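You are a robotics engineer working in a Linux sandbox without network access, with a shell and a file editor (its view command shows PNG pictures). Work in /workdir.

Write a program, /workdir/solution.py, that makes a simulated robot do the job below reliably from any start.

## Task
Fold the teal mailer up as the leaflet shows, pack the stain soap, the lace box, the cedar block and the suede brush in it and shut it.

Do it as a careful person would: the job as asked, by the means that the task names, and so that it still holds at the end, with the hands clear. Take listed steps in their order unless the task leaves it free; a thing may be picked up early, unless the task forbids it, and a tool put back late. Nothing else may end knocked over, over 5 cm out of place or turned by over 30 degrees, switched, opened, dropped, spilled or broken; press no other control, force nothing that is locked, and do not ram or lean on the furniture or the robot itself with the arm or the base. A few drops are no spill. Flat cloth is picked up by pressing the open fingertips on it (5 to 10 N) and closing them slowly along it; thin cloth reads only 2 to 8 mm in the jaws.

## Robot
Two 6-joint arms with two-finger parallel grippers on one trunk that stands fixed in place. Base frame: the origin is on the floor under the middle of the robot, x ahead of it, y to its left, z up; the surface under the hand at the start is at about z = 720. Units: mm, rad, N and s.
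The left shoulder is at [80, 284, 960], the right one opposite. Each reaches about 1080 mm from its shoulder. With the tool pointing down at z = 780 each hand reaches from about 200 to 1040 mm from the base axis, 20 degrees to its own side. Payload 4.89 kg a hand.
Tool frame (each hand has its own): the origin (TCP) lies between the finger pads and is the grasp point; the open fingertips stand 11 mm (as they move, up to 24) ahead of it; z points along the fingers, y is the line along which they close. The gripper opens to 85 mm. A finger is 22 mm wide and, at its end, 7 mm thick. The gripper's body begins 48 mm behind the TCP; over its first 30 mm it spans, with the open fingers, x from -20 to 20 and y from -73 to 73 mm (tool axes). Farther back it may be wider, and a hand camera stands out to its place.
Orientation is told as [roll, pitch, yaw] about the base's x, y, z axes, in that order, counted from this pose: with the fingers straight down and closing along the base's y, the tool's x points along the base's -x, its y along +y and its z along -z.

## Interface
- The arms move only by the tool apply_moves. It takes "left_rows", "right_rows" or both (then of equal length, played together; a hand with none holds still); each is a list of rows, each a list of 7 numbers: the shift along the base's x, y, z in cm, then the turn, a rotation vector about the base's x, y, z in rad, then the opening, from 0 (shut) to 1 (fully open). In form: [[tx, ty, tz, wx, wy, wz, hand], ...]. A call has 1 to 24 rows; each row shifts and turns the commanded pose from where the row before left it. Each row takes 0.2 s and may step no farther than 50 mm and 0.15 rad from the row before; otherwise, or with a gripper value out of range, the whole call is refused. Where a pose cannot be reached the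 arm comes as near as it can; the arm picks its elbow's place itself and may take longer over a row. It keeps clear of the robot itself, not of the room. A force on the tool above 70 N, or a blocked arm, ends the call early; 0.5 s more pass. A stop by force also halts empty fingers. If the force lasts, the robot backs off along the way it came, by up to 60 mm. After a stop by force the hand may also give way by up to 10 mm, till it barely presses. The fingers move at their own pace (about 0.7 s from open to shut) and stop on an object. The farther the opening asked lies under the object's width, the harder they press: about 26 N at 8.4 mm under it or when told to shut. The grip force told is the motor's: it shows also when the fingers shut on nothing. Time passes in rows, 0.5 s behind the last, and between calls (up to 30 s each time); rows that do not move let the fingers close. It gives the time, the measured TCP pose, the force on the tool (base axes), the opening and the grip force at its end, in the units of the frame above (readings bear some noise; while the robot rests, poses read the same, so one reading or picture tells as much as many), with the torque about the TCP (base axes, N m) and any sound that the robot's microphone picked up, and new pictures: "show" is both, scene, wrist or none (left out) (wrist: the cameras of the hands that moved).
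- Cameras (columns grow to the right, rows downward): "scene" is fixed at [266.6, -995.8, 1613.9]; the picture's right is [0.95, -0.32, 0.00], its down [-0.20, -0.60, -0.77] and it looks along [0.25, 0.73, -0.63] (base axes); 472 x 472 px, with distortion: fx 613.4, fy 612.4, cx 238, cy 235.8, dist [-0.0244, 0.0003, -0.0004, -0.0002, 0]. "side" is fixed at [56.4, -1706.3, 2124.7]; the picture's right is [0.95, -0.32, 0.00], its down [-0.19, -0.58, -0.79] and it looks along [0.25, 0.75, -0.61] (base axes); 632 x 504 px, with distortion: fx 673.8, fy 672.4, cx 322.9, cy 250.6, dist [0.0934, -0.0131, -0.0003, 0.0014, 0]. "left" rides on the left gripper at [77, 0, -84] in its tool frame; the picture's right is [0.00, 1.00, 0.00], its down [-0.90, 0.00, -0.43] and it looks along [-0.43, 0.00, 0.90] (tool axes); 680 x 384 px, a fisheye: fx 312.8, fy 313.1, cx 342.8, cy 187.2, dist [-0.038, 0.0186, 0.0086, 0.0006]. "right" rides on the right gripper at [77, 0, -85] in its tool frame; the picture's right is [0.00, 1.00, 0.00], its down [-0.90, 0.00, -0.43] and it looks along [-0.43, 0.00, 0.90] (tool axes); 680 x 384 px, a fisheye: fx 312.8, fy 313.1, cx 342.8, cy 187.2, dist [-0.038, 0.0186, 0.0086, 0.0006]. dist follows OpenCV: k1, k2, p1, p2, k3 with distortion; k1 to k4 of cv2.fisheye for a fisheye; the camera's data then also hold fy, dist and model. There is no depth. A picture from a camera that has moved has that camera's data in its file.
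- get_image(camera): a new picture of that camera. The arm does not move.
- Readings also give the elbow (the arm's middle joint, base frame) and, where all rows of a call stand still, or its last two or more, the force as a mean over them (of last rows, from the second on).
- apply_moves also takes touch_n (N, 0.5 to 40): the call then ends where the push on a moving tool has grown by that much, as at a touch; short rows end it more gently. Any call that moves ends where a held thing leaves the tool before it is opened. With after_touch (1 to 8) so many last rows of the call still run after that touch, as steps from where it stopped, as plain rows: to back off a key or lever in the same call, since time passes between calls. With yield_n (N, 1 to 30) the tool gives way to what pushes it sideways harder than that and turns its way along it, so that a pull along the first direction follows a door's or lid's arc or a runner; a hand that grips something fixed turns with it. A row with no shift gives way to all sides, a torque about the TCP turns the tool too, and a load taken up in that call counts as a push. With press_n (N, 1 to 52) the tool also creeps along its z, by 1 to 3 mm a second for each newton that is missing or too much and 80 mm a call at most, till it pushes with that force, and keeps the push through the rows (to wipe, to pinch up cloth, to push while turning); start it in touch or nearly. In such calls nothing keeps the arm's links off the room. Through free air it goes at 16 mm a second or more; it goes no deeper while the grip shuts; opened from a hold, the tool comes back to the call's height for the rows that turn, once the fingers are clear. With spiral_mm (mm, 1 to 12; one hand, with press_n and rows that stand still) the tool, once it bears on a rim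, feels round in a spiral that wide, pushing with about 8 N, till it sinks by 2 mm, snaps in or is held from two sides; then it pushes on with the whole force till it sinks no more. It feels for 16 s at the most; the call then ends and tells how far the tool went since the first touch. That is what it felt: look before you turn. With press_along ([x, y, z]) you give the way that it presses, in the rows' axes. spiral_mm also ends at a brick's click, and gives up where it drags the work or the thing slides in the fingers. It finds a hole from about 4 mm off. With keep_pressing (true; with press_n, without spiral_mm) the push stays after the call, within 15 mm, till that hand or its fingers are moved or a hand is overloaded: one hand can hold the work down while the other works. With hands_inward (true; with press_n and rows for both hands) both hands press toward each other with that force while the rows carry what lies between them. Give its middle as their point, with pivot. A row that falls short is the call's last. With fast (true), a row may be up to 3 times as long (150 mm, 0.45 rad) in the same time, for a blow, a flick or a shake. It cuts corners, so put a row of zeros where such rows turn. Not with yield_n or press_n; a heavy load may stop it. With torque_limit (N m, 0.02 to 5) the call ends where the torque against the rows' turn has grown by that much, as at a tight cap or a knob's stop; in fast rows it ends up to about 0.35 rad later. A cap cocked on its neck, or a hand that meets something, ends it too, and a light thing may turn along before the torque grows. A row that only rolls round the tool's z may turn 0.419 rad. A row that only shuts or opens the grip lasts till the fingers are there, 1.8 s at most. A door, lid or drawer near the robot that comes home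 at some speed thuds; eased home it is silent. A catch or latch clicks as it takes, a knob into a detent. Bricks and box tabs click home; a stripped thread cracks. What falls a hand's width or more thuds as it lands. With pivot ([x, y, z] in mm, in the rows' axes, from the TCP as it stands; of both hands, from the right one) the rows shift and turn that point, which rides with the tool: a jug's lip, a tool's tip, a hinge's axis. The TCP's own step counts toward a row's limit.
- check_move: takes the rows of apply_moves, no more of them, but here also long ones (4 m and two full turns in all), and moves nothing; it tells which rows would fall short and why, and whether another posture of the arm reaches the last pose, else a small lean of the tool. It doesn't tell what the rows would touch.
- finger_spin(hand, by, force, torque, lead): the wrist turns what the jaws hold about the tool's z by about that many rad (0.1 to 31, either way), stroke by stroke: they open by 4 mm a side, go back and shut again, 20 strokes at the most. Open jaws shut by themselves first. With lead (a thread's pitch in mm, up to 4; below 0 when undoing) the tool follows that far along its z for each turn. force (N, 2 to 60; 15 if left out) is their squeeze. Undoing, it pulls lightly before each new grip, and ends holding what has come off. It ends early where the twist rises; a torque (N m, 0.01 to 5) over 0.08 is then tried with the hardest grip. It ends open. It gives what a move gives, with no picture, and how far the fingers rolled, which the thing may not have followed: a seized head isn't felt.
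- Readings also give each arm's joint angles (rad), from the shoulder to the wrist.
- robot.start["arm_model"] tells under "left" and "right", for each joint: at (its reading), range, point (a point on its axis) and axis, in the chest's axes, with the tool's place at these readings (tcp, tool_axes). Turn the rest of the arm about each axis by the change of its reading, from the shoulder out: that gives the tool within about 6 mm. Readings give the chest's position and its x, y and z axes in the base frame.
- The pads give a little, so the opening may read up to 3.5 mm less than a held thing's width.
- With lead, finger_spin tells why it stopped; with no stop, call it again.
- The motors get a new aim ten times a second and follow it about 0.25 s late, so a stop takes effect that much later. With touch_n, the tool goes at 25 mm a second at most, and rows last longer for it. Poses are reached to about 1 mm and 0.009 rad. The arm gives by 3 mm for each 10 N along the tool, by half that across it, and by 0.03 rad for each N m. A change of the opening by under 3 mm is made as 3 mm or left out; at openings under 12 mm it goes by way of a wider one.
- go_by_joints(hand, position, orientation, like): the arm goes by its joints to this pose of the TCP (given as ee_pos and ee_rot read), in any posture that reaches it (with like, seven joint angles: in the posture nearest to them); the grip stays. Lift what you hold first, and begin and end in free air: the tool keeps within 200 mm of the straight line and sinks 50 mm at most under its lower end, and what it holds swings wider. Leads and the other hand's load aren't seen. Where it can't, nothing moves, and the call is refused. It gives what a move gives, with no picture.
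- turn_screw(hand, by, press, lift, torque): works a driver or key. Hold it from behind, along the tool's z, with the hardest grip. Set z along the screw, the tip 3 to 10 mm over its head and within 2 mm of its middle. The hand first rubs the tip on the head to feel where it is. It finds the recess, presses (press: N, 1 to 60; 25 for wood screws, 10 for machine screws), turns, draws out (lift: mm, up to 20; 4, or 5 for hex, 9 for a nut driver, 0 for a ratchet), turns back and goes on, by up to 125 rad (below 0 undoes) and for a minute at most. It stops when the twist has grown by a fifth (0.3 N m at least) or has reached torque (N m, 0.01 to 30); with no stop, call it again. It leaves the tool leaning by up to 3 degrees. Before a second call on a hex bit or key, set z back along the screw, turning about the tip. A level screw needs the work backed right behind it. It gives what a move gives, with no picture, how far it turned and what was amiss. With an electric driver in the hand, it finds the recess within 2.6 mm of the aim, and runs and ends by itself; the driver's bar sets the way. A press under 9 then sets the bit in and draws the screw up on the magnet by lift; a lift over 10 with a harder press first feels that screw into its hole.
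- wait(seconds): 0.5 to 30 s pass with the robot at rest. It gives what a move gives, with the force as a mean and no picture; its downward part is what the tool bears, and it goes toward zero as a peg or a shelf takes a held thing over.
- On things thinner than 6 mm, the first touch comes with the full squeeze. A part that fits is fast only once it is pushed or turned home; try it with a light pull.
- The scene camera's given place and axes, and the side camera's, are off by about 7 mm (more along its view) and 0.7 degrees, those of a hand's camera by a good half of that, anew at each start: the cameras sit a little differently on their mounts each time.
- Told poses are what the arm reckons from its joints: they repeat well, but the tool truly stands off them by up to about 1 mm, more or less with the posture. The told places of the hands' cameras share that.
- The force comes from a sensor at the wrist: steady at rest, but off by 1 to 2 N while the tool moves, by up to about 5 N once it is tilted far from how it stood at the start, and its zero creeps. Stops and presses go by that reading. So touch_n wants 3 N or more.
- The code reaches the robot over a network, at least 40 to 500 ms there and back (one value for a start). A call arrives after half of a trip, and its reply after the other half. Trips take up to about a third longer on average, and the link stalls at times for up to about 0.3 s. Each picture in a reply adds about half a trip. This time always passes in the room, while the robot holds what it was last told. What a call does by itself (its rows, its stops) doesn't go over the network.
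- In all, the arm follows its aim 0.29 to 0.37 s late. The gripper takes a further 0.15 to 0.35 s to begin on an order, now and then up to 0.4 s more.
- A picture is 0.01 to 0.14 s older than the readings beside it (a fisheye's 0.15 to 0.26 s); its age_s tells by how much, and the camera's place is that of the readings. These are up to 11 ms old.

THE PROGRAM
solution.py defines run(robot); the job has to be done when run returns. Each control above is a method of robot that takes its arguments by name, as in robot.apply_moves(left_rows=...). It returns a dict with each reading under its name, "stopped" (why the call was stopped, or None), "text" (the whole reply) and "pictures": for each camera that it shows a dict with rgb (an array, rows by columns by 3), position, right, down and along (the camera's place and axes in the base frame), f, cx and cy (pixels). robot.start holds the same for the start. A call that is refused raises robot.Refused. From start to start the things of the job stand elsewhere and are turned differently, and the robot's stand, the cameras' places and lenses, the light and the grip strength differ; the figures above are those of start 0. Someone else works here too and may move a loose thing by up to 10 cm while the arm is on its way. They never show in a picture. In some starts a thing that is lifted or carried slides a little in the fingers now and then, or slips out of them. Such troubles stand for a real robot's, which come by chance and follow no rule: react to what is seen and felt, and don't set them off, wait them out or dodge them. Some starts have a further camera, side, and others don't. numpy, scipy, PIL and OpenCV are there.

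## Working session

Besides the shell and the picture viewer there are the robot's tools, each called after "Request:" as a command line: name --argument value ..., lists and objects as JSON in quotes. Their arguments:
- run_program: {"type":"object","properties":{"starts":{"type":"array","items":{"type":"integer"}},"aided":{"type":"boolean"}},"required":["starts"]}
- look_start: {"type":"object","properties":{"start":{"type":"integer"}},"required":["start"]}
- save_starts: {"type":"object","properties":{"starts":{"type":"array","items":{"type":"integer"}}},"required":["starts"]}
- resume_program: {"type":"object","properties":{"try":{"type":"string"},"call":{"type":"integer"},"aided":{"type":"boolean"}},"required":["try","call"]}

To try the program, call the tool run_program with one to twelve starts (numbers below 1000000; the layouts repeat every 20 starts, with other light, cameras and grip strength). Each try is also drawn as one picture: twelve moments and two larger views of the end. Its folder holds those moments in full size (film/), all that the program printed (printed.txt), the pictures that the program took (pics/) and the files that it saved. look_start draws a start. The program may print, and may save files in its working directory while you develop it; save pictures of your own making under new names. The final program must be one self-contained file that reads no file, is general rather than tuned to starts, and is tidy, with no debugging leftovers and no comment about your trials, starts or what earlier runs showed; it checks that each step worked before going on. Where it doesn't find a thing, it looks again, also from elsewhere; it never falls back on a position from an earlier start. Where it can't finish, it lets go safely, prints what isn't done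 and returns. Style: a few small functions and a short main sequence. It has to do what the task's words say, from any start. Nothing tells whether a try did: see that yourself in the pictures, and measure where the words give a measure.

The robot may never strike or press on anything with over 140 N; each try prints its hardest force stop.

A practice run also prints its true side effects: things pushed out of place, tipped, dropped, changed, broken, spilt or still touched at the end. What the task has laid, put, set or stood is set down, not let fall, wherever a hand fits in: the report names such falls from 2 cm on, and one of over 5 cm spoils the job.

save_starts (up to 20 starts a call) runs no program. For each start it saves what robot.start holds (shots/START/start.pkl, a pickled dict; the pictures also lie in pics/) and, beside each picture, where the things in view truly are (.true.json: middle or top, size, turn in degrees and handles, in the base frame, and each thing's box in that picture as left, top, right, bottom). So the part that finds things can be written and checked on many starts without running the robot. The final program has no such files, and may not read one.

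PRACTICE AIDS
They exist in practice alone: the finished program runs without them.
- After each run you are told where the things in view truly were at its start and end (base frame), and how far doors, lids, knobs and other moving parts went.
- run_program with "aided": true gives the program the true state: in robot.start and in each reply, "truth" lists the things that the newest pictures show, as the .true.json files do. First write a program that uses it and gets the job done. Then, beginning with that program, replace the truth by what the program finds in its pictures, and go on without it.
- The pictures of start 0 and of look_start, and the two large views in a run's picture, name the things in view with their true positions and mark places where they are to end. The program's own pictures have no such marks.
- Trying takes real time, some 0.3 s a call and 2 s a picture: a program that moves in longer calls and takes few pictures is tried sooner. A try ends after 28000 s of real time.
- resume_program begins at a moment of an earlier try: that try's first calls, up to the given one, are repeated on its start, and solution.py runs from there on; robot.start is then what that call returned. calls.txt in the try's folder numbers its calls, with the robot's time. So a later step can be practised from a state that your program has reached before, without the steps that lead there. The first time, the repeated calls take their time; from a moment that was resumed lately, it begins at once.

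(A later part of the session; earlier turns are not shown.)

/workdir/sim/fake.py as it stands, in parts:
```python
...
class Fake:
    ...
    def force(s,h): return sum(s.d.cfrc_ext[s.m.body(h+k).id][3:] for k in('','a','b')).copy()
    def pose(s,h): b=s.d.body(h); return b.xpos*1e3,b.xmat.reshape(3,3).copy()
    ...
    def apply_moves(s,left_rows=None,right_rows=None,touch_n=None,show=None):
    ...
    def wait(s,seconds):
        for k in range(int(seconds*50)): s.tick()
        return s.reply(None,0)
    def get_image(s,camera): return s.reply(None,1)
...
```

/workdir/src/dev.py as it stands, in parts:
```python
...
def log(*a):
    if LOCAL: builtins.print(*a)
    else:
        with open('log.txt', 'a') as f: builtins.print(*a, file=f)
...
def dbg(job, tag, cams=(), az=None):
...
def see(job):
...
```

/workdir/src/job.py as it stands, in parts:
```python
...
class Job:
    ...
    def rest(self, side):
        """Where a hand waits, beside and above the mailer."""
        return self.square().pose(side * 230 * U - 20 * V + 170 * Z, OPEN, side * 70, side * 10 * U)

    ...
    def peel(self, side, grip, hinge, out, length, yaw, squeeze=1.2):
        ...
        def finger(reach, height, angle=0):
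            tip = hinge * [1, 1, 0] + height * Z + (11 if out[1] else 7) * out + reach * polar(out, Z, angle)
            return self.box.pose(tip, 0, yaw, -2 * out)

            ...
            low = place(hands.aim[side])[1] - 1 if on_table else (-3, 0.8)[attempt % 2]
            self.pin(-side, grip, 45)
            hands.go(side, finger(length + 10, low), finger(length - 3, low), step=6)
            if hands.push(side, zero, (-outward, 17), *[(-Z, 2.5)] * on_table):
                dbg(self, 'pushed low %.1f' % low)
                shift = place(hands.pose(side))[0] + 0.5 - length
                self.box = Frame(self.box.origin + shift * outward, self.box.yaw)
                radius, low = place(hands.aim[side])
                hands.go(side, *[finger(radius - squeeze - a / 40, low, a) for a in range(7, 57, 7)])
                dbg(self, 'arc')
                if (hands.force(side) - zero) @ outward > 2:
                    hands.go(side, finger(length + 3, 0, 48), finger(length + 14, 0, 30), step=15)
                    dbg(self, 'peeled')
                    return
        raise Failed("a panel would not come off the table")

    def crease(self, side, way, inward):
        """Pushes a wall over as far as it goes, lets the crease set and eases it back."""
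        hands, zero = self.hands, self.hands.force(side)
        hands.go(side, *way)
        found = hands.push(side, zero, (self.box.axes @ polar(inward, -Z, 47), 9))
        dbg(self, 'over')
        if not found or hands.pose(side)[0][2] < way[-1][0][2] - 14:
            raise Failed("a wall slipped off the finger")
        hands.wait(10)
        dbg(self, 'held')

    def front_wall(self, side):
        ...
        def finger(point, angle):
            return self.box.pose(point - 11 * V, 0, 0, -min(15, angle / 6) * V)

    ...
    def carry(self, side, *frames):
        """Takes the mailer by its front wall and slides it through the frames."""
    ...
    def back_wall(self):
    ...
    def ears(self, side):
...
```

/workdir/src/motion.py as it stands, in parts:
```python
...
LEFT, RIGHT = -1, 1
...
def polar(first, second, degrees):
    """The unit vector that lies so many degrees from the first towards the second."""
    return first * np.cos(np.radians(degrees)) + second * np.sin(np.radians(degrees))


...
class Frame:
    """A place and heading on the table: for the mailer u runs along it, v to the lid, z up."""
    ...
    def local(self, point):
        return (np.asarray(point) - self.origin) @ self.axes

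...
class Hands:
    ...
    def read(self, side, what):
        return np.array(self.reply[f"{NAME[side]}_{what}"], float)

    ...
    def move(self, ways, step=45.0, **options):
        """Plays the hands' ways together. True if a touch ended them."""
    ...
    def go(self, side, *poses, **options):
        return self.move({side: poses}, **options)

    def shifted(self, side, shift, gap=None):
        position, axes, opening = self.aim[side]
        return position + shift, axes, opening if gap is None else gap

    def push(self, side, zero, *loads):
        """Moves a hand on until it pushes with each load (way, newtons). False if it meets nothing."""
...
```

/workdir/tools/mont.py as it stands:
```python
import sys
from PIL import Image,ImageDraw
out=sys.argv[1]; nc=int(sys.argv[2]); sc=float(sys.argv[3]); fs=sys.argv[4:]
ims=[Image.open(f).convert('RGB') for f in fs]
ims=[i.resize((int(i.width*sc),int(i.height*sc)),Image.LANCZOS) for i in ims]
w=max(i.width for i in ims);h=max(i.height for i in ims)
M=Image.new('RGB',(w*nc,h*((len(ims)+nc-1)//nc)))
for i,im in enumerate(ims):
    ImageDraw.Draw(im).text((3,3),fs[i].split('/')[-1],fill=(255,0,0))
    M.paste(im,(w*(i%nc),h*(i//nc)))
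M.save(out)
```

```bash
cd /workdir; for d in runs/021_start7 runs/021_start0; do ls -la --time-style=full-iso $d | head -20; cat $(find $d -name log.txt); cat $d/calls.txt | cut -c1-150 | tail -32; done
```

```text
total 1196
drwxr-xr-x  4 agent agent    4096 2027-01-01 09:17:13.336319548 +0000 .
drwxr-xr-x 23 agent agent    4096 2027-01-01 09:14:19.968312236 +0000 ..
-rw-r--r--  1 agent agent    1305 1970-01-01 00:00:00.000000000 +0000 calls.txt
drwxr-xr-x  2 agent agent    4096 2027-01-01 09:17:13.312319547 +0000 film
-rw-r--r--  1 agent agent 1175023 1970-01-01 00:00:00.000000000 +0000 film.png
-rw-r--r--  1 agent agent    1038 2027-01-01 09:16:47.036318439 +0000 log.txt
drwxr-xr-x  2 agent agent    4096 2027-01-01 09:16:18.557169024 +0000 pics
-rw-r--r--  1 agent agent     916 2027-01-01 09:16:47.048318439 +0000 printed.txt
-rw-r--r--  1 agent agent   18136 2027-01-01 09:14:19.972518466 +0000 solution.py
pushed low -0.9 t=20 |l [ -22 -128    0] F[ -2.9 -14.8   3.9] g0 |r [-9 40  7] F[ 1.4 -3.2 42. ] g21 
arc        t=22 |l [ -21 -100   41] F[ 0.2  0.2 -0.3] g0 |r [-9 40  7] F[ 3.  -2.3 40.9] g22 
   STOP stopped in row 4 (right hand): the held thing left the tool; the commanded pose is now the measured one
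pushed low -1.1 t=41 |l [ -21 -125    0] F[ -0.2 -17.1   3.4] g0 |r [-10  39   7] F[ 0.  -3.4 44.9] g22 
arc        t=44 |l [ -21 -100   40] F[ 0.   0.  -0.7] g0 |r [-9 36  7] F[ 1.4 -2.5 43.7] g22 
   STOP stopped in row 4 (right hand): the held thing left the tool; the commanded pose is now the measured one
pushed low -1.0 t=61 |l [ -22 -126    0] F[ -0.1 -15.8   2. ] g0 |r [-10  34   7] F[ 2.  -3.3 42.1] g21 
arc        t=63 |l [ -21 -105   43] F[  1.6 -14.3   9.4] g0 |r [-9 31  7] F[ 4.9 -1.4 40.4] g22 
peeled     t=65 |l [ -21 -135   36] F[ 0.1  0.8 -0.3] g0 |r [-9 31  7] F[ 5.2 -2.1 41.2] g22 |box [0.8 4.9] -2.0 tilt 0 FW=21
over       t=82 |l [-20 -35  28] F[-1.1 -2.5  6.4] g0 |r [-9 31  7] F[ 4.5 -1.9 41.1] g22 
29 40.1 s apply_moves
30 41.1 s apply_moves
31 43.6 s apply_moves
32 45.3 s apply_moves
33 46.4 s apply_moves
34 47.9 s apply_moves
35 48.9 s apply_moves
36 50.4 s apply_moves
37 51.5 s apply_moves
38 52.5 s apply_moves
39 53.6 s apply_moves
40 55.2 s apply_moves
41 56.3 s apply_moves
42 57.4 s apply_moves
43 58.5 s apply_moves
44 59.6 s apply_moves
45 60.7 s apply_moves
46 63.1 s apply_moves
47 64.8 s apply_moves
48 65.0 s get_image
49 67.1 s apply_moves
50 70.3 s apply_moves
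51 71.5 s apply_moves
52 72.7 s apply_moves
53 73.8 s apply_moves
54 74.9 s apply_moves
55 76.0 s apply_moves
56 77.1 s apply_moves
57 78.1 s apply_moves
58 79.3 s apply_moves
59 80.4 s apply_moves
60 81.5 s apply_moves
total 1064
drwxr-xr-x  4 agent agent    4096 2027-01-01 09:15:46.252315875 +0000 .
drwxr-xr-x 23 agent agent    4096 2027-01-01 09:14:19.968312236 +0000 ..
-rw-r--r--  1 agent agent     577 1970-01-01 00:00:00.000000000 +0000 calls.txt
drwxr-xr-x  2 agent agent    4096 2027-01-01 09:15:46.236315874 +0000 film
-rw-r--r--  1 agent agent 1039328 1970-01-01 00:00:00.000000000 +0000 film.png
-rw-r--r--  1 agent agent     427 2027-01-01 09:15:18.229848934 +0000 log.txt
drwxr-xr-x  2 agent agent    4096 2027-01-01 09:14:54.718446338 +0000 pics
-rw-r--r--  1 agent agent     916 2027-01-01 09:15:18.232314693 +0000 printed.txt
-rw-r--r--  1 agent agent   18136 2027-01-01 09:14:19.668196848 +0000 solution.py
pushed low -0.9 t=16 |l [ -21 -130    0] F[ -3.6 -16.6   1.5] g0 |r [-11  39   8] F[ 5.4 -2.9 42.5] g22 
arc        t=19 |l [ -22 -105   47] F[ -2.4 -18.4  16.2] g0 |r [-11  40   7] F[ 6.   1.6 41.4] g22 
peeled     t=21 |l [ -22 -134   35] F[-0.  -0.7 -0.4] g0 |r [-11  40   7] F[ 6.3  0.6 41.7] g22 |box [0.1 2.3] 0.0 tilt 0 FW=23
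over       t=35 |l [-21 -36  28] F[ 1.1 -5.6  4.3] g0 |r [-11  40   7] F[ 6.   0.8 41.5] g22 
1 3.8 s apply_moves
2 5.3 s apply_moves
3 6.7 s apply_moves
4 7.6 s apply_moves
5 9.0 s apply_moves
6 9.9 s apply_moves
7 10.9 s apply_moves
8 11.9 s apply_moves
9 13.4 s apply_moves
10 14.4 s apply_moves
11 15.4 s apply_moves
12 16.3 s apply_moves
13 18.7 s apply_moves
14 20.9 s apply_moves
15 21.1 s get_image
16 22.1 s apply_moves
17 25.2 s apply_moves
18 26.2 s apply_moves
19 27.2 s apply_moves
20 28.1 s apply_moves
21 29.1 s apply_moves
22 30.0 s apply_moves
23 31.0 s apply_moves
24 32.0 s apply_moves
25 32.9 s apply_moves
26 33.9 s apply_moves
27 34.8 s apply_moves
```

```bash
cd /workdir; head -32 runs/021_start7/calls.txt | tr '\n' ';'; cat > exp/g1.py <<'EOF'
def run(robot):
    j=Job(robot); h=j.hands; j.box=Frame([464,8,720],-87); b=j.box
    def st(tag,r):
        h.reply=r; log(tag,'t=%.1f'%r['time'],'L',b.local(h.pose(LEFT)[0]+h.pose(LEFT)[1][:,2]*24.2),h.force(LEFT)@b.axes,h.read(LEFT,'moment')@b.axes*100,'R',b.local(h.pose(RIGHT)[0]),h.force(RIGHT)@b.axes)
    st('start',robot.start)
    st('wait',robot.wait(seconds=1)); st('wait',robot.wait(seconds=1))
    for i in range(10):
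        d=b.axes@np.array([0,0.25,1.0])/10
        st('up',robot.apply_moves(left_rows=[[*d.tolist(),0,0,0,0]]))
    for c in('left','right'): robot.get_image(camera=c)
EOF
./mk g1
```

```text
1 4.3 s apply_moves;2 6.0 s apply_moves;3 7.5 s apply_moves;4 8.6 s apply_moves;5 10.1 s apply_moves;6 11.2 s apply_moves;7 12.2 s apply_moves;8 13.5 s apply_moves;9 15.3 s apply_moves;10 16.3 s apply_moves;11 17.4 s apply_moves;12 18.5 s apply_moves;13 19.6 s apply_moves;14 22.1 s apply_moves;15 23.7 s apply_moves;16 24.8 s apply_moves;17 26.2 s apply_moves;18 27.3 s apply_moves;19 28.7 s apply_moves;20 29.8 s apply_moves;21 30.9 s apply_moves;22 32.0 s apply_moves;23 33.0 s apply_moves;24 34.7 s apply_moves;25 35.8 s apply_moves;26 36.9 s apply_moves;27 37.9 s apply_moves;28 39.0 s apply_moves;29 40.1 s apply_moves;30 41.1 s apply_moves;31 43.6 s apply_moves;32 45.3 s apply_moves;
```

Request:
resume_program --try "021_start7" --call 13 --aided true

```text
start 7: the program ran to its end; ended at 34 s after 14 calls; force stops 0; side effects: parcel is still touched; parcel front is still touched; picture: runs/022_start7/film.png
truly, at the start (base frame, mm): teal mailer middle [464.0, 8.0, 721.0], turned -87.0 degrees; stain soap middle [722.0, 366.0, 738.0], turned 76.0 degrees; teal mailer inside top [468.0, 9.0, 723.0], turned -87.0 degrees; lace box middle [649.0, 380.0, 737.0], turned 70.0 degrees; cedar block middle [580.0, 409.0, 737.0], turned 76.0 degrees; suede brush middle [507.0, 423.0, 737.0], turned 70.0 degrees; teal mailer back wall middle [555.0, 13.0, 721.0], turned to -0.0 degrees (shut 90.0, open 0.0); teal mailer lid middle [643.0, 18.0, 721.0], turned to -0.0 degrees (shut 90.0, open 0.0); teal mailer right back ear middle [560.0, -109.0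, 721.0], turned to 0.0 degrees (shut 90.0, open 0.0); teal mailer right lid wing middle [651.0, -90.0, 721.0], turned to 0.0 degrees (shut 90.0, open 0.0); goods board middle [614.0, 395.0, 724.0], turned 73.0 degrees; teal mailer left back ear middle [546.0, 135.0, 721.0], turned to 0.0 degrees (shut 90.0, open 0.0); teal mailer right outer wall middle [471.0, -119.0, 721.0], turned to 0.0 degrees (shut 90.0, open 0.0); teal mailer left lid wing middle [638.0, 127.0, 721.0], turned to 0.0 degrees (shut 90.0, open 0.0); teal mailer tuck flap middle [728.0, 23.0, 721.0], turned to -0.0 degrees (shut 90.0, open 0.0); teal mailer left outer wall middle [457.0, 136.0, 721.0], turned to 0.0 degrees (shut 90.0, open 0.0)
truly, at the end (base frame, mm): teal mailer middle [468.0, 9.0, 721.0], turned -87.0 degrees; stain soap middle [722.0, 366.0, 738.0], turned 76.0 degrees; teal mailer inside top [472.0, 9.0, 723.0], turned -87.0 degrees; lace box middle [649.0, 380.0, 737.0], turned 70.0 degrees; cedar block middle [580.0, 409.0, 737.0], turned 76.0 degrees; suede brush middle [507.0, 423.0, 737.0], turned 70.0 degrees; teal mailer front wall middle [378.0, 4.0, 726.0], turned to 8.2 degrees (shut 90.0, open 0.0); teal mailer back wall middle [558.0, 13.0, 721.0], turned to 0.0 degrees (shut 90.0, open 0.0); teal mailer left front ear middle [373.0, 126.0, 725.0], turned to 0.0 degrees (shut 90.0, open 0.0); teal mailer right outer wall middle [474.0, -119.0, 722.0], turned to 0.1 degrees (shut 90.0, open 0.0); teal mailer right back ear middle [563.0, -109.0, 722.0], turned to 0.0 degrees (shut 90.0, open 0.0); teal mailer left outer wall middle [461.0, 136.0, 722.0], turned to 0.1 degrees (shut 90.0, open 0.0); teal mailer left back ear middle [551.0, 135.0, 722.0], turned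 to 0.0 degrees (shut 90.0, open 0.0); teal mailer lid middle [647.0, 17.0, 722.0], turned to -0.0 degrees (shut 90.0, open 0.0); teal mailer right front ear middle [385.0, -118.0, 725.0], turned to 0.0 degrees (shut 90.0, open 0.0); teal mailer right wall top middle [475.0, -151.0, 722.0], turned to -0.0 degrees (shut 90.0, open 0.0)
truly, parts that move: teal mailer back wall turns from 90 (shut) to 0 (open) degrees: -0 at the start, -0 to -0 on the way, 0 at the end; teal mailer lid turns from 90 (shut) to 0 (open) degrees: -0 at the start, -0 to -0 on the way, -0 at the end; teal mailer right back ear turns from 90 (shut) to 0 (open) degrees: 0 at the start, 0 to 0 on the way, 0 at the end; teal mailer right lid wing turns from 90 (shut) to 0 (open) degrees: 0 at the start, 0 to 0 on the way, 0 at the end; teal mailer left back ear turns from 90 (shut) to 0 (open) degrees: 0 at the start, 0 to 0 on the way, 0 at the end; teal mailer right outer wall turns from 90 (shut) to 0 (open) degrees: 0 at the start, 0 to 0.1 on the way, 0.1 at the end; teal mailer left lid wing turns from 90 (shut) to 0 (open) degrees: 0 at the start, 0 to 0 on the way, 0 at the end; teal mailer tuck flap turns from 90 (shut) to 0 (open) degrees: -0 at the start, -0 to -0 on the way, -0 at the end
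```

```bash
cd /workdir; ./lg
```

```text
/workdir/runs/022_start7
start t=19.6 L [ -22.  -128.4   -0.1] [ -2.9 -14.8   3.9] [-26.1  -1.6   3. ] R [ 1.9 39.8 28.6] [ 1.4 -3.2 42. ]
wait t=21.2 L [ -22.  -128.4   -0.1] [ -2.4 -14.3   3.9] [-30.7   6.6   2. ] R [ 1.9 39.8 28.6] [ 1.2 -3.6 42.2]
wait t=22.9 L [ -22.  -128.3   -0.1] [ -2.5 -14.1   3.7] [-30.9   3.6   1. ] R [ 1.9 39.8 28.5] [ 1.4 -3.6 41.9]
up t=24.0 L [ -22.  -128.2   -0.1] [  0.3 -13.7   0.5] [-34.3  -4.2  -2. ] R [ 1.9 39.9 28.5] [ 1.3 -3.4 41.9]
up t=25.1 L [ -22.1 -128.2    0.4] [ -1.7 -13.4  -0.2] [-34.    0.8   1. ] R [ 1.9 39.9 28.5] [ 1.4 -3.6 41.8]
up t=26.2 L [ -21.8 -127.7    1.7] [ -1.5 -15.3  -0.3] [-38.8   4.    0. ] R [ 1.9 40.  28.5] [ 1.2 -2.9 41.7]
up t=27.2 L [ -21.8 -127.5    2.2] [ -1.6 -13.6  -1. ] [-34.7   6.8   1. ] R [ 1.9 40.1 28.5] [ 0.9 -3.2 41.9]
up t=28.3 L [ -22.  -127.2    3.4] [ -1.2 -15.5  -1. ] [-38.6   8.   -1. ] R [ 1.8 40.2 28.5] [ 1.  -3.  41.3]
up t=29.4 L [ -22.  -127.3    4.5] [ -1.5 -13.8  -1. ] [-29.9   3.6   0. ] R [ 1.8 40.2 28.5] [ 1.5 -2.7 41.6]
up t=30.4 L [ -22.1 -127.2    5.8] [ -1.1 -15.6  -1.3] [-37.7   6.    1. ] R [ 1.8 40.3 28.5] [ 1.1 -3.1 41.8]
up t=31.6 L [ -22.1 -127.1    6.2] [ -1.1 -13.7  -1.5] [-32.7   6.7   0. ] R [ 1.8 40.3 28.5] [ 1.1 -3.  41.5]
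up t=32.6 L [ -22.1 -126.5    7.6] [ -1.  -16.1  -1.2] [-33.7   6.8  -2. ] R [ 1.8 40.3 28.5] [ 0.7 -2.7 41.4]
up t=33.7 L [ -22.1 -126.5    7.9] [ -1.2 -13.7  -1.4] [-33.7   5.8   1. ] R [ 1.8 40.4 28.5] [ 1.  -2.7 41.7]
```

```bash
cd /workdir; python3 - <<'EOF'
import re
s=open('src/job.py').read()
s=s.replace("""hands.go(side, *[finger(radius - squeeze - a / 40, low, a) for a in range(7, 57, 7)])""",
"""hands.go(side, *[finger(radius - squeeze * min(1, a / 6) - a / 60, low, a)
                                 for a in 56 * np.linspace(0.05, 1, 23) ** 1.6])""")
s=s.replace("""        found = hands.push(side, zero, (self.box.axes @ polar(inward, -Z, 47), 9))
        dbg(self, 'over')
        if not found or hands.pose(side)[0][2] < way[-1][0][2] - 14:
""","""        over = self.box.axes @ polar(inward, -Z, 47)
        for _ in range(3):
            if (zero - hands.force(side)) @ over < 6.5:
                hands.go(side, hands.shifted(side, 2 * over))
        dbg(self, 'over')
        if (zero - hands.force(side)) @ over < 2:
""")
open('src/job.py','w').write(s)
EOF
cat > exp/f1.py <<'EOF'
DBG={k:['scene'] for k in ('peeled','front done','carried','raised','held','back done','ear done','nudged')}
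def run(robot):
    j=Job(robot); see(j); h=j.hands
    x1,y1={464:(410,-80),518:(470,-190),408:(350,-80)}[round(j.box.origin[0])]
    j.front_wall(LEFT)
    h.go(RIGHT,h.shifted(RIGHT,90*Z),j.rest(RIGHT))
    see(j)
    j.carry(LEFT,Frame([x1,y1,720],-90))
    see(j)
    j.back_wall()
    h.go(LEFT,h.shifted(LEFT,110*Z)); see(j)
    j.carry(LEFT,Frame([480,y1,720],-90)); see(j)
    j.ears(1); j.ears(-1)
    h.move({RIGHT:[h.shifted(RIGHT,70*Z)],LEFT:[h.shifted(LEFT,70*Z)]})
    dbg(j,'end',('scene','side','left','right'))
EOF
./mk f1; cat > lg <<'EOF'
#!/bin/bash
N=${1:-$(ls /workdir/runs | tail -1 | cut -c1-3)}
for D in /workdir/runs/${N}_*; do echo $D; cat $(find $D -name log.txt) | grep -v 'held thing' | sed 's/ tilt 0//; s/\[ */[/g; s/  */ /g' | cut -c1-${W:-220}; tail -1 $D/printed.txt; done
EOF
```

```text
(no output)
```

Request:
run_program --starts '[7,0,3]' --aided true

```text
start 7: the program ran to its end; ended at 256 s after 141 calls; force stops 0; side effects: none; picture: runs/023_start7/film.png
truly, at the start (base frame, mm): teal mailer middle [464.0, 8.0, 721.0], turned -87.0 degrees; stain soap middle [722.0, 366.0, 738.0], turned 76.0 degrees; teal mailer inside top [468.0, 9.0, 723.0], turned -87.0 degrees; lace box middle [649.0, 380.0, 737.0], turned 70.0 degrees; cedar block middle [580.0, 409.0, 737.0], turned 76.0 degrees; suede brush middle [507.0, 423.0, 737.0], turned 70.0 degrees; teal mailer back wall middle [555.0, 13.0, 721.0], turned to -0.0 degrees (shut 90.0, open 0.0); teal mailer lid middle [643.0, 18.0, 721.0], turned to -0.0 degrees (shut 90.0, open 0.0); teal mailer right back ear middle [560.0, -109.0, 721.0], turned to 0.0 degrees (shut 90.0, open 0.0); teal mailer right lid wing middle [651.0, -90.0, 721.0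], turned to 0.0 degrees (shut 90.0, open 0.0); goods board middle [614.0, 395.0, 724.0], turned 73.0 degrees; teal mailer left back ear middle [546.0, 135.0, 721.0], turned to 0.0 degrees (shut 90.0, open 0.0); teal mailer right outer wall middle [471.0, -119.0, 721.0], turned to 0.0 degrees (shut 90.0, open 0.0); teal mailer left lid wing middle [638.0, 127.0, 721.0], turned to 0.0 degrees (shut 90.0, open 0.0); teal mailer tuck flap middle [728.0, 23.0, 721.0], turned to -0.0 degrees (shut 90.0, open 0.0); teal mailer left outer wall middle [457.0, 136.0, 721.0], turned to 0.0 degrees (shut 90.0, open 0.0)
truly, at the end (base frame, mm): teal mailer middle [480.0, -80.0, 721.0], turned -90.0 degrees; stain soap middle [722.0, 366.0, 738.0], turned 76.0 degrees; teal mailer inside top [484.0, -80.0, 723.0], turned -90.0 degrees; lace box middle [649.0, 380.0, 737.0], turned 70.0 degrees; cedar block middle [580.0, 409.0, 737.0], turned 76.0 degrees; suede brush middle [507.0, 423.0, 737.0], turned 70.0 degrees; teal mailer right front ear middle [441.0, -175.0, 754.0], turned to 89.6 degrees (shut 90.0, open 0.0); teal mailer right back ear middle [521.0, -175.0, 754.0], turned to 89.3 degrees (shut 90.0, open 0.0); teal mailer front wall middle [413.0, -80.0, 750.0], turned to 78.3 degrees (shut 90.0, open 0.0); teal mailer lid middle [562.0, -79.0, 838.0], turned to 1.4 degrees (shut 90.0, open 0.0); teal mailer back wall middle [547.0, -79.0, 750.0], turned to 79.4 degrees (shut 90.0, open 0.0); teal mailer right lid wing middle [563.0, -188.0, 839.0], turned to 1.3 degrees (shut 90.0, open 0.0); teal mailer right outer wall middle [481.0, -207.0, 722.0], turned to 0.0 degrees (shut 90.0, open 0.0); teal mailer tuck flap middle [563.0, -79.0, 921.0], turned to 28.5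 degrees (shut 90.0, open 0.0); teal mailer right wall top middle [481.0, -240.0, 722.0], turned to -0.0 degrees (shut 90.0, open 0.0); teal mailer left front ear middle [440.0, 15.0, 754.0], turned to 89.5 degrees (shut 90.0, open 0.0)
truly, parts that move: teal mailer back wall turns from 90 (shut) to 0 (open) degrees: -0 at the start, -0 to 136.4 on the way, 79.4 at the end; teal mailer lid turns from 90 (shut) to 0 (open) degrees: -0 at the start, -1 to 9.4 on the way, 1.4 at the end; teal mailer right back ear turns from 90 (shut) to 0 (open) degrees: 0 at the start, -2.9 to 158.2 on the way, 89.3 at the end; teal mailer right lid wing turns from 90 (shut) to 0 (open) degrees: 0 at the start, 0 to 1.3 on the way, 1.3 at the end; teal mailer left back ear turns from 90 (shut) to 0 (open) degrees: 0 at the start, -2.9 to 156 on the way, 87.9 at the end; teal mailer right outer wall turns from 90 (shut) to 0 (open) degrees: 0 at the start, 0 to 0.2 on the way, 0 at the end; teal mailer left lid wing turns from 90 (shut) to 0 (open) degrees: 0 at the start, 0 to 1 on the way, 1 at the end; teal mailer tuck flap turns from 90 (shut) to 0 (open) degrees: -0 at the start, -0 to 61.1 on the way, 28.5 at the end

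start 0: the program ran to its end; ended at 205 s after 117 calls; force stops 0; side effects: none; picture: runs/023_start0/film.png
truly, at the start (base frame, mm): teal mailer middle [518.0, -115.0, 721.0], turned -133.0 degrees; stain soap middle [448.0, 165.0, 738.0], turned -85.0 degrees; teal mailer inside top [521.0, -118.0, 723.0], turned -133.0 degrees; lace box middle [522.0, 176.0, 737.0], turned -91.0 degrees; cedar block middle [596.0, 170.0, 737.0], turned -85.0 degrees; suede brush middle [670.0, 180.0, 737.0], turned -91.0 degrees; goods board middle [559.0, 173.0, 724.0], turned -88.0 degrees; teal mailer back wall middle [585.0, -176.0, 721.0], turned to -0.0 degrees (shut 90.0, open 0.0); teal mailer lid middle [650.0, -236.0, 721.0], turned to 0.0 degrees (shut 90.0, open 0.0); teal mailer left lid wing middle [725.0, -157.0, 721.0], turned to 0.0 degrees (shut 90.0, open 0.0); teal mailer left back ear middle [667.0, -85.0, 721.0], turned to 0.0 degrees (shut 90.0, open 0.0); teal mailer tuck flap middle [713.0, -294.0, 721.0], turned to -0.0 degrees (shut 90.0, open 0.0); teal mailer right lid wing middle [578.0, -317.0, 721.0], turned to 0.0 degrees (shut 90.0, open 0.0); teal mailer left outer wall middle [605.0, -21.0, 721.0], turned to 0.0 degrees (shut 90.0, open 0.0); teal mailer right back ear middle [501.0, -265.0, 721.0], turned to 0.0 degrees (shut 90.0, open 0.0); leaflet middle [917.0, -106.0, 853.0], turned -78.0 degrees
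truly, at the end (base frame, mm): teal mailer middle [482.0, -190.0, 721.0], turned -90.0 degrees; stain soap middle [448.0, 165.0, 738.0], turned -85.0 degrees; teal mailer inside top [486.0, -190.0, 723.0], turned -90.0 degrees; lace box middle [522.0, 176.0, 737.0], turned -91.0 degrees; cedar block middle [596.0, 170.0, 737.0], turned -85.0 degrees; suede brush middle [670.0, 180.0, 737.0], turned -91.0 degrees; teal mailer right front ear middle [443.0, -285.0, 754.0], turned to 88.8 degrees (shut 90.0, open 0.0); teal mailer right back ear middle [521.0, -285.0, 753.0], turned to 88.9 degrees (shut 90.0, open 0.0); teal mailer lid middle [554.0, -190.0, 839.0], turned to 8.5 degrees (shut 90.0, open 0.0); teal mailer front wall middle [415.0, -190.0, 750.0], turned to 79.8 degrees (shut 90.0, open 0.0); teal mailer back wall middle [548.0, -190.0, 750.0], turned to 80.2 degrees (shut 90.0, open 0.0); teal mailer right lid wing middle [554.0, -298.0, 840.0], turned to 1.0 degrees (shut 90.0, open 0.0); teal mailer right outer wall middle [482.0, -317.0, 722.0], turned to 0.0 degrees (shut 90.0, open 0.0); teal mailer tuck flap middle [546.0, -190.0, 922.0], turned to 23.3 degrees (shut 90.0, open 0.0); teal mailer right wall top middle [482.0, -350.0, 722.0], turned to 0.0 degrees (shut 90.0, open 0.0); teal mailer left front ear middle [442.0, -95.0, 754.0], turned to 89.6 degrees (shut 90.0, open 0.0)
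truly, parts that move: teal mailer back wall turns from 90 (shut) to 0 (open) degrees: -0 at the start, -0 to 136.4 on the way, 80.2 at the end; teal mailer lid turns from 90 (shut) to 0 (open) degrees: 0 at the start, 0 to 21 on the way, 8.5 at the end; teal mailer left lid wing turns from 90 (shut) to 0 (open) degrees: 0 at the start, 0 to 1.2 on the way, 1.2 at the end; teal mailer left back ear turns from 90 (shut) to 0 (open) degrees: 0 at the start, -2.9 to 157.8 on the way, 90 at the end; teal mailer tuck flap turns from 90 (shut) to 0 (open) degrees: -0 at the start, -0 to 51.9 on the way, 23.3 at the end; teal mailer right lid wing turns from 90 (shut) to 0 (open) degrees: 0 at the start, 0 to 1 on the way, 1 at the end; teal mailer left outer wall turns from 90 (shut) to 0 (open) degrees: 0 at the start, 0 to 0.1 on the way, 0.1 at the end; teal mailer right back ear turns from 90 (shut) to 0 (open) degrees: 0 at the start, -2.9 to 158.6 on the way, 88.9 at the end

start 3: the program crashed; ended at 7 s after 3 calls; force stops 1, the hardest at 70 N; side effects: none; picture: runs/023_start3/film.png
truly, at the start (base frame, mm): teal mailer middle [408.0, -33.0, 721.0], turned -117.0 degrees; stain soap middle [382.0, 301.0, 738.0], turned -2.0 degrees; teal mailer inside top [411.0, -35.0, 723.0], turned -117.0 degrees; lace box middle [381.0, 375.0, 737.0], turned -8.0 degrees; cedar block middle [396.0, 448.0, 737.0], turned -2.0 degrees; suede brush middle [395.0, 522.0, 737.0], turned -8.0 degrees; goods board middle [388.0, 412.0, 724.0], turned -5.0 degrees; teal mailer left back ear middle [543.0, 34.0, 721.0], turned to 0.0 degrees (shut 90.0, open 0.0); teal mailer left lid wing middle [618.0, -20.0, 721.0], turned to 0.0 degrees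 (shut 90.0, open 0.0); leaflet middle [793.0, -45.0, 853.0], turned -91.0 degrees; teal mailer left outer wall middle [467.0, 80.0, 721.0], turned to 0.0 degrees (shut 90.0, open 0.0); teal mailer left wall top middle [481.0, 109.0, 721.0], turned to 0.0 degrees (shut 90.0, open 0.0); teal mailer left inner wall middle [496.0, 137.0, 721.0], turned to 0.0 degrees (shut 90.0, open 0.0); teal mailer back wall middle [488.0, -75.0, 721.0], turned to -0.0 degrees (shut 90.0, open 0.0); teal mailer lid middle [567.0, -116.0, 721.0], turned to 0.0 degrees (shut 90.0, open 0.0); teal mailer left front ear middle [385.0, 116.0, 721.0], turned to -0.0 degrees (shut 90.0, open 0.0)
truly, at the end (base frame, mm): teal mailer middle [408.0, -33.0, 721.0], turned -117.0 degrees; stain soap middle [382.0, 301.0, 738.0], turned -2.0 degrees; teal mailer inside top [411.0, -35.0, 723.0], turned -117.0 degrees; lace box middle [381.0, 375.0, 737.0], turned -8.0 degrees; cedar block middle [396.0, 448.0, 737.0], turned -2.0 degrees; suede brush middle [395.0, 522.0, 737.0], turned -8.0 degrees; teal mailer front wall middle [328.0, 8.0, 721.0], turned to 0.0 degrees (shut 90.0, open 0.0); teal mailer back wall middle [488.0, -75.0, 721.0], turned to -0.0 degrees (shut 90.0, open 0.0); teal mailer left front ear middle [385.0, 116.0, 721.0], turned to -0.0 degrees (shut 90.0, open 0.0); teal mailer left back ear middle [543.0, 34.0, 721.0], turned to 0.0 degrees (shut 90.0, open 0.0); teal mailer right back ear middle [431.0, -183.0, 721.0], turned to 0.0 degrees (shut 90.0, open 0.0); teal mailer left outer wall middle [467.0, 80.0, 721.0], turned to 0.0 degrees (shut 90.0, open 0.0); teal mailer right outer wall middle [349.0, -146.0, 721.0], turned to 0.0 degrees (shut 90.0, open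 0.0); teal mailer lid middle [567.0, -116.0, 721.0], turned to 0.0 degrees (shut 90.0, open 0.0); teal mailer right front ear middle [272.0, -101.0, 721.0], turned to -0.0 degrees (shut 90.0, open 0.0); teal mailer left wall top middle [481.0, 109.0, 721.0], turned to 0.0 degrees (shut 90.0, open 0.0)
truly, parts that move: teal mailer left back ear turns from 90 (shut) to 0 (open) degrees: 0 at the start, 0 to 0 on the way, 0 at the end; teal mailer left lid wing turns from 90 (shut) to 0 (open) degrees: 0 at the start, 0 to 0 on the way, 0 at the end; teal mailer left outer wall turns from 90 (shut) to 0 (open) degrees: 0 at the start, 0 to 0 on the way, 0 at the end; teal mailer left wall top turns from 90 (shut) to 0 (open) degrees: 0 at the start, 0 to 0 on the way, 0 at the end; teal mailer left inner wall turns from 90 (shut) to 0 (open) degrees: 0 at the start, 0 to 0 on the way, 0 at the end; teal mailer back wall turns from 90 (shut) to 0 (open) degrees: -0 at the start, -0 to -0 on the way, -0 at the end; teal mailer lid turns from 90 (shut) to 0 (open) degrees: 0 at the start, 0 to 0 on the way, 0 at the end; teal mailer left front ear turns from 90 (shut) to 0 (open) degrees: -0 at the start, -0 to -0 on the way, -0 at the end
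Traceback (most recent call last):
  File "solution.py", line 380, in run
    j.front_wall(LEFT)
    ~~~~~~~~~~~~^^^^^^
  File "solution.py", line 213, in front_wall
    self.peel(side, grip, hinge, -V, 57.5, 0)
    ~~~~~~~~~^^^^^^^^^^^^^^^^^^^^^^^^^^^^^^^^
  File "solution.py", line 177, in peel
    on_table = hands.go(side, finger(length + 10, -4), touch_n=4)
  File "solution.py", line 103, in go
    return self.move({side: poses}, **options)
           ~~~~~~~~~^^^^^^^^^^^^^^^^^^^^^^^^^^
  File "solution.py", line 97, in move
    raise Failed(why)
<run_path>.Failed: stopped in row 1 (left hand): the force on the tool passed its limit at 70 N (the readings are from after the stop); the commanded pose is now the measured one
```

```bash
cd /workdir; ./lg
```

```text
/workdir/runs/023_start0
pushed low -0.9 t=17 |l [-20 -129 0] F[-3.6 -16.7 2.1] g0 |r [-11 39 7] F[5.5 -2.7 42.8] g22 
arc t=23 |l [-21 -105 47] F[-2.6 -18.3 14.8] g0 |r [-11 41 7] F[6.1 2.1 41.3] g22 
peeled t=25 |l [-21 -134 35] F[-0.3 -0.1 0.2] g0 |r [-11 41 7] F[6.2 0.6 42.6] g22 |box [-0.6 3. ] 0.0 FW=23
over t=32 |l [-21 -39 32] F[0.6 -1.7 3.1] g0 |r [-11 41 7] F[6.2 0.8 42.2] g22 
held t=43 |l [-21 -39 32] F[0.5 -1.9 3. ] g0 |r [-11 41 7] F[5.8 0.7 42.4] g22 |box [-0.6 3. ] 0.0 FW=134
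front done t=45 |l [-22 -102 92] F[-0.4 -0.9 -0.2] g0 |r [-11 40 7] F[6.2 0.3 41.9] g22 |box [-0.6 3. ] 0.0 FW=80
pinched t=52 |l [0 -61 28] F[0.3 -0.4 -0.3] g3 |r [183 140 170] F[0.9 -1.3 -0.2] g85 
carried t=56 |l [1 -61 97] F[-0.4 0. -0.2] g40 |r [155 28 170] F[0.1 -1.2 -0.2] g85 |box [1. -0.] 0.0 FW=80
pushed low -0.7 t=79 |l [0 -2 7] F[-4.6 -5.7 42.8] g23 |r [0 303 0] F[-3. 16.3 2.4] g0 
arc t=84 |l [1 -4 7] F[-4.1 -6.5 42.3] g23 |r [1 281 42] F[2.8 15.6 12.7] g0 
peeled t=87 |l [1 -4 7] F[-4.5 -6.5 43.1] g23 |r [1 306 32] F[-0.9 -0.8 0. ] g0 |box [1. -1.7] 0.0 FW=80 TF=22
behind t=96 |l [-178 1 6] F[-1.1 -3.7 33.1] g85 |r [1 303 5] F[0.3 0.1 -0.4] g0 
raised t=100 |l [-178 1 6] F[-1.5 -3.1 33.6] g85 |r [1 -40 171] F[0.4 0.4 0.6] g0 |box [1. -1.7] 0.0 FW=79 LID=21 TF=31
let go t=109 |l [-178 1 6] F[-0.9 -3.6 33.5] g85 |r [20 169 46] F[0.4 -0. -0.5] g0 
over t=116 |l [-178 1 6] F[-0.5 -3.2 32.9] g85 |r [20 30 35] F[-1. 3.6 5.3] g0 
held t=126 |l [-178 1 6] F[-0.8 -2.9 32.9] g85 |r [20 29 34] F[-0.4 2.8 4.2] g0 |box [1. -1.7] 0.0 BW=136 LBE=-3 LID=8 RBE=-3
back done t=130 |l [-178 1 6] F[-2.3 -2.6 33.1] g85 |r [200 101 120] F[1. -0.4 -0.9] g0 |box [1. -1.7] 0.0 LBE=-1 RBE=-1
pinched t=135 |l [0 -62 28] F[-0.7 0. -0.7] g3 |r [200 103 120] F[0.9 -1.2 -0.3] g0 
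carried t=138 |l [0 -62 98] F[-1.3 0.2 -0.8] g40 |r [201 93 119] F[0.7 -0.7 -0.4] g0 |box [0. 0.] 0.0 BW=77 FW=80 LID=8 RBE=-1 TF=23
ear t=150 |l [-30 -2 7] F[-1. -0.9 17.3] g21 |r [59 -44 12] F[2.5 0.9 -1.3] g0 
ear done t=154 |l [-30 -2 7] F[-2.2 -0.6 17.7] g20 |r [139 -22 17] F[1. -0. -0.8] g0 |box [0. 0.] 0.0 BW=77 FW=76 LBE=-1 RBE=-1 RFE=89
ear t=159 |l [-30 -2 7] F[-0.8 -1.2 17.6] g20 |r [59 46 13] F[1.9 -1.3 -1.2] g0 
ear done t=163 |l [-30 -2 7] F[-1.9 -1.1 17.4] g20 |r [139 23 18] F[2.2 -0.2 -1.1] g0 |box [0. 0.] 0.0 BW=74 FW=73 LBE=-1 RBE=89 RFE=89
nudged t=168 |l [-30 -2 7] F[1.1 -1.7 17.1] g21 |r [165 101 124] F[1.5 -0.3 -1.7] g0 |box [0. 0.] 0.0 BW=80 FW=73 LBE=-1 LID=9 RFE=89
nudged t=171 |l [-30 -2 7] F[-2.4 -0.6 17.6] g20 |r [150 -94 69] F[2. 0.6 -1.7] g0 |box [0. 1.] 0.0 BW=80 FW=80 LBE=-1 LID=9 RFE=89
ear t=182 |l [-60 -45 14] F[-1.3 1.9 -2.2] g0 |r [31 -2 8] F[-0.5 -3. 17.6] g21 
ear done t=187 |l [-139 -23 19] F[1.8 1.9 -2.1] g0 |r [31 -2 8] F[0.6 -3. 17.5] g21 |box [0. 1.] 0.0 BW=80 FW=76 LBE=-1 LFE=90 RBE=89 RFE=89
ear t=192 |l [-59 45 13] F[1.6 1.6 -0.9] g0 |r [31 -2 8] F[-0.3 -2.8 17.6] g21 
ear done t=196 |l [-139 23 18] F[1.1 1.8 -2.3] g0 |r [31 -2 8] F[0.4 -3.2 17.9] g21 |box [0. 1.] 0.0 BW=75 FW=71 LBE=90 LFE=90 RBE=89 RFE=89
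nudged t=200 |l [-165 101 125] F[1.5 1.7 -2.9] g0 |r [31 -2 8] F[0.9 -2.9 17.5] g21 |box [0. 1.] 0.0 BW=80 FW=71 LFE=90 LLW=1 LID=8 RBE=89 RFE=89
nudged t=203 |l [-150 -95 69] F[1.8 2. -3.4] g0 |r [31 -2 8] F[1.7 -1.8 17.7] g21 |box [0. 2.] 0.0 BW=80 FW=80 LFE=90 LID=8 RBE=89 RFE=89
end t=205 |l [-150 -95 140] F[1.2 2.1 -2.7] g0 |r [31 -3 71] F[1.5 -1.2 -1.5] g20 |box [0. 2.] 0.0 BW=80 FW=80 LFE=90 LID=8 RBE=89 RFE=89 TF=23
/workdir/runs/023_start3
 STOP stopped in row 1 (left hand): the force on the tool passed its limit at 70 N (the readings are from after the stop); the commanded pose is now the measured one
 NOTE t=7 stops so far: 1, the hardest at 70 N
<run_path>.Failed: stopped in row 1 (left hand): the force on the tool passed its limit at 70 N (the readings are from after the stop); the commanded pose is now the measured one
/workdir/runs/023_start7
pushed low -0.9 t=21 |l [-21 -128 0] F[-0.2 -16.7 3.8] g0 |r [-9 41 7] F[1.7 -2.6 41.9] g22 
arc t=26 |l [-21 -100 40] F[0.4 0.3 -0.7] g0 |r [-9 40 7] F[3.1 -1.6 41.3] g22 
pushed low -1.1 t=45 |l [-21 -124 0] F[-0.7 -15.7 2.4] g0 |r [-9 39 7] F[2.6 -2.7 41.4] g22 
arc t=51 |l [-21 -105 45] F[-2. -14. 10.6] g0 |r [-9 33 7] F[3.4 -1.3 40.5] g22 
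peeled t=52 |l [-21 -135 36] F[-0.2 0.1 -0.2] g0 |r [-9 33 7] F[3.3 -2.3 41.6] g22 |box [-0.4 2.6] -1.0 FW=23
over t=60 |l [-20 -41 32] F[1.5 -0.9 3.9] g0 |r [-9 33 7] F[3.4 -2.7 41.4] g22 
held t=71 |l [-20 -41 32] F[-0.4 -0.3 3.5] g0 |r [-9 33 7] F[2.9 -2.3 41.3] g22 |box [-0.4 2.6] -1.0 FW=132
front done t=74 |l [-20 -103 91] F[-0.2 0.3 -0.2] g0 |r [-9 33 7] F[2.7 -2.1 41.3] g22 |box [-0.4 2.6] -1.0 FW=78
pinched t=82 |l [1 -62 28] F[0.1 0.6 -0.1] g3 |r [230 -30 170] F[-1. -0.6 0.3] g85 
carried t=87 |l [1 -63 98] F[0.2 0.8 -0.6] g40 |r [142 42 170] F[-0.9 -0.6 0.2] g85 |box [0. 0.] 0.0 FW=78
pushed low -0.9 t=104 |l [0 -2 7] F[-3.4 -4.9 44.7] g21 |r [1 302 0] F[-2.1 15.3 1.2] g0 
arc t=110 |l [0 -3 7] F[-3.2 -5.3 44.3] g21 |r [0 274 34] F[-0.3 -0.1 -0.4] g0 
pushed low -0.8 t=125 |l [0 -3 7] F[-4. -5. 44.6] g21 |r [0 300 1] F[-1.9 18.4 1.5] g0 
arc t=130 |l [0 -3 7] F[-3.9 -4.7 44.2] g21 |r [0 276 35] F[-0.2 6.4 2.3] g0 
peeled t=132 |l [0 -3 7] F[-3.9 -4.5 44.3] g21 |r [0 305 33] F[-0. -0.3 -0.5] g0 |box [1. -1.3] 0.0 FW=78 TF=28
behind t=139 |l [-178 0 6] F[-0.2 -5.2 32.9] g85 |r [0 303 6] F[-0.9 -0.2 1.1] g0 
raised t=145 |l [-178 0 6] F[-0.4 -4.3 32.7] g85 |r [0 -40 171] F[-0.7 -0.1 2.8] g0 |box [1. -1.3] 0.0 FW=78 LID=9 TF=34
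let go t=154 |l [-178 1 6] F[-0.3 -4.1 32.6] g85 |r [19 169 46] F[-2. 0.1 3.7] g0 
over t=162 |l [-178 1 6] F[-0.3 -3.8 32.4] g85 |r [20 30 35] F[-2.5 3.4 8.7] g0 
held t=172 |l [-178 1 6] F[-0.5 -3.8 32.4] g85 |r [20 30 35] F[-2.7 3.1 7.7] g0 |box [1. -1.3] 0.0 BW=136 LBE=-3 RBE=-3
back done t=176 |l [-178 1 6] F[-1.6 -1.9 32.4] g85 |r [199 100 120] F[-0.7 -1.6 0.4] g0 |box [1. -1.3] 0.0 LBE=-1 RBE=-1
pinched t=182 |l [0 -62 28] F[-0.4 0.3 0.7] g3 |r [198 102 119] F[-1.2 -0.8 0.5] g0 
carried t=185 |l [0 -62 98] F[-0.3 0.6 0.5] g40 |r [199 31 119] F[-0.9 -0.9 0.2] g0 |box [-0. -1.] 0.0 BW=74 FW=78 RBE=-1
ear t=197 |l [-30 -3 7] F[-1.4 -1.2 20.4] g20 |r [58 -44 13] F[-1.7 -0.7 3.6] g0 
ear done t=202 |l [-30 -3 7] F[-2.4 -0.6 20.2] g20 |r [138 -21 18] F[-1.9 -1.8 2. ] g0 |box [0. 1.] 0.0 BW=74 FW=75 LBE=-1 RBE=-1 RFE=90
ear t=207 |l [-30 -3 7] F[-1.4 -1.2 20.3] g20 |r [59 46 13] F[-1.1 -3.3 1. ] g0 
ear done t=212 |l [-30 -3 7] F[-1.5 -1.3 20.3] g20 |r [139 23 18] F[-1.6 -2.1 1.8] g0 |box [0. 1.] 0.0 BW=73 FW=74 LBE=-1 RBE=89 RFE=90
nudged t=216 |l [-30 -3 7] F[-2.7 -1.3 20.5] g20 |r [165 101 125] F[-2.3 -2.6 2.8] g0 |box [0. 1.] 0.0 BW=79 FW=74 LBE=-1 LID=1 RFE=90 RLW=1
nudged t=219 |l [-30 -2 7] F[-2.8 -0.6 20.4] g20 |r [150 -94 69] F[-2.3 -2.2 2.9] g0 |box [0. 1.] 0.0 BW=79 FW=78 LBE=-1 LID=1 RFE=90
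ear t=232 |l [-59 -46 14] F[0.1 1.4 0.8] g0 |r [30 -3 7] F[-1. -5.6 20.9] g21 
ear done t=236 |l [-139 -24 19] F[0.4 1. 0.6] g0 |r [30 -3 7] F[-0.5 -4.7 20.7] g21 |box [0. 1.] 0.0 BW=79 FW=74 LBE=-1 LFE=90 RBE=89 RFE=90
ear t=241 |l [-59 44 14] F[-1.2 0.8 2.3] g0 |r [30 -3 7] F[-1.2 -5.2 21. ] g21 
ear done t=246 |l [-139 21 19] F[0.6 0.8 0.7] g0 |r [30 -3 7] F[-1.1 -4.5 20.7] g21 |box [0. 1.] 0.0 BW=74 FW=72 LBE=88 LFE=90 RBE=89 RFE=90
nudged t=250 |l [-165 99 125] F[0.8 1. 0.9] g0 |r [30 -3 7] F[-0.6 -4.7 21.3] g21 |box [0. 1.] 0.0 BW=80 FW=72 LFE=90 LID=1 RBE=89 RFE=90 RLW=1
nudged t=253 |l [-150 -96 70] F[0.7 0.7 0.4] g0 |r [30 -3 7] F[-1.1 -4.9 20.8] g21 |box [0. 1.] 0.0 BW=79 FW=78 LFE=90 LID=1 RBE=89 RFE=90
end t=255 |l [-151 -96 140] F[0.1 0.9 0.5] g0 |r [30 -3 70] F[-1.5 -1.2 1.1] g20 |box [0. 1.] 0.0 BW=79 FW=78 LFE=90 LID=1 RBE=89 RFE=90 RLW=1 TF=28
```

```bash
cd /workdir; ls runs/023_start3/film runs/023_start7/pics | head -50; cat runs/023_start3/calls.txt; python3 tools/mont.py out/a.png 2 0.8 $(ls runs/023_start3/film/* | tail -3) $(ls runs/023_start7/film/* | tail -1)
```

```text
runs/023_start3/film:
00_0s.png
01_0s.png
02_0s.png
03_6s.png
04_6s.png
05_6s.png
06_6s.png
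07_6s.png
08_6s.png
09_7s.png
10_7s.png
11_7s.png

runs/023_start7/pics:
000_left.json
000_left.png
000_right.json
000_right.png
000_scene.json
000_scene.png
000_side.json
000_side.png
042_scene.json
042_scene.png
051_scene.json
051_scene.png
053_scene.json
053_scene.png
055_scene.json
055_scene.png
060_scene.json
060_scene.png
061_scene.json
061_scene.png
095_scene.json
095_scene.png
103_scene.json
103_scene.png
115_scene.json
115_scene.png
117_scene.json
117_scene.png
119_scene.json
119_scene.png
123_scene.json
123_scene.png
124_scene.json
124_scene.png
134_scene.json
1 3.8 s apply_moves
2 5.5 s apply_moves
3 7.0 s apply_moves
```

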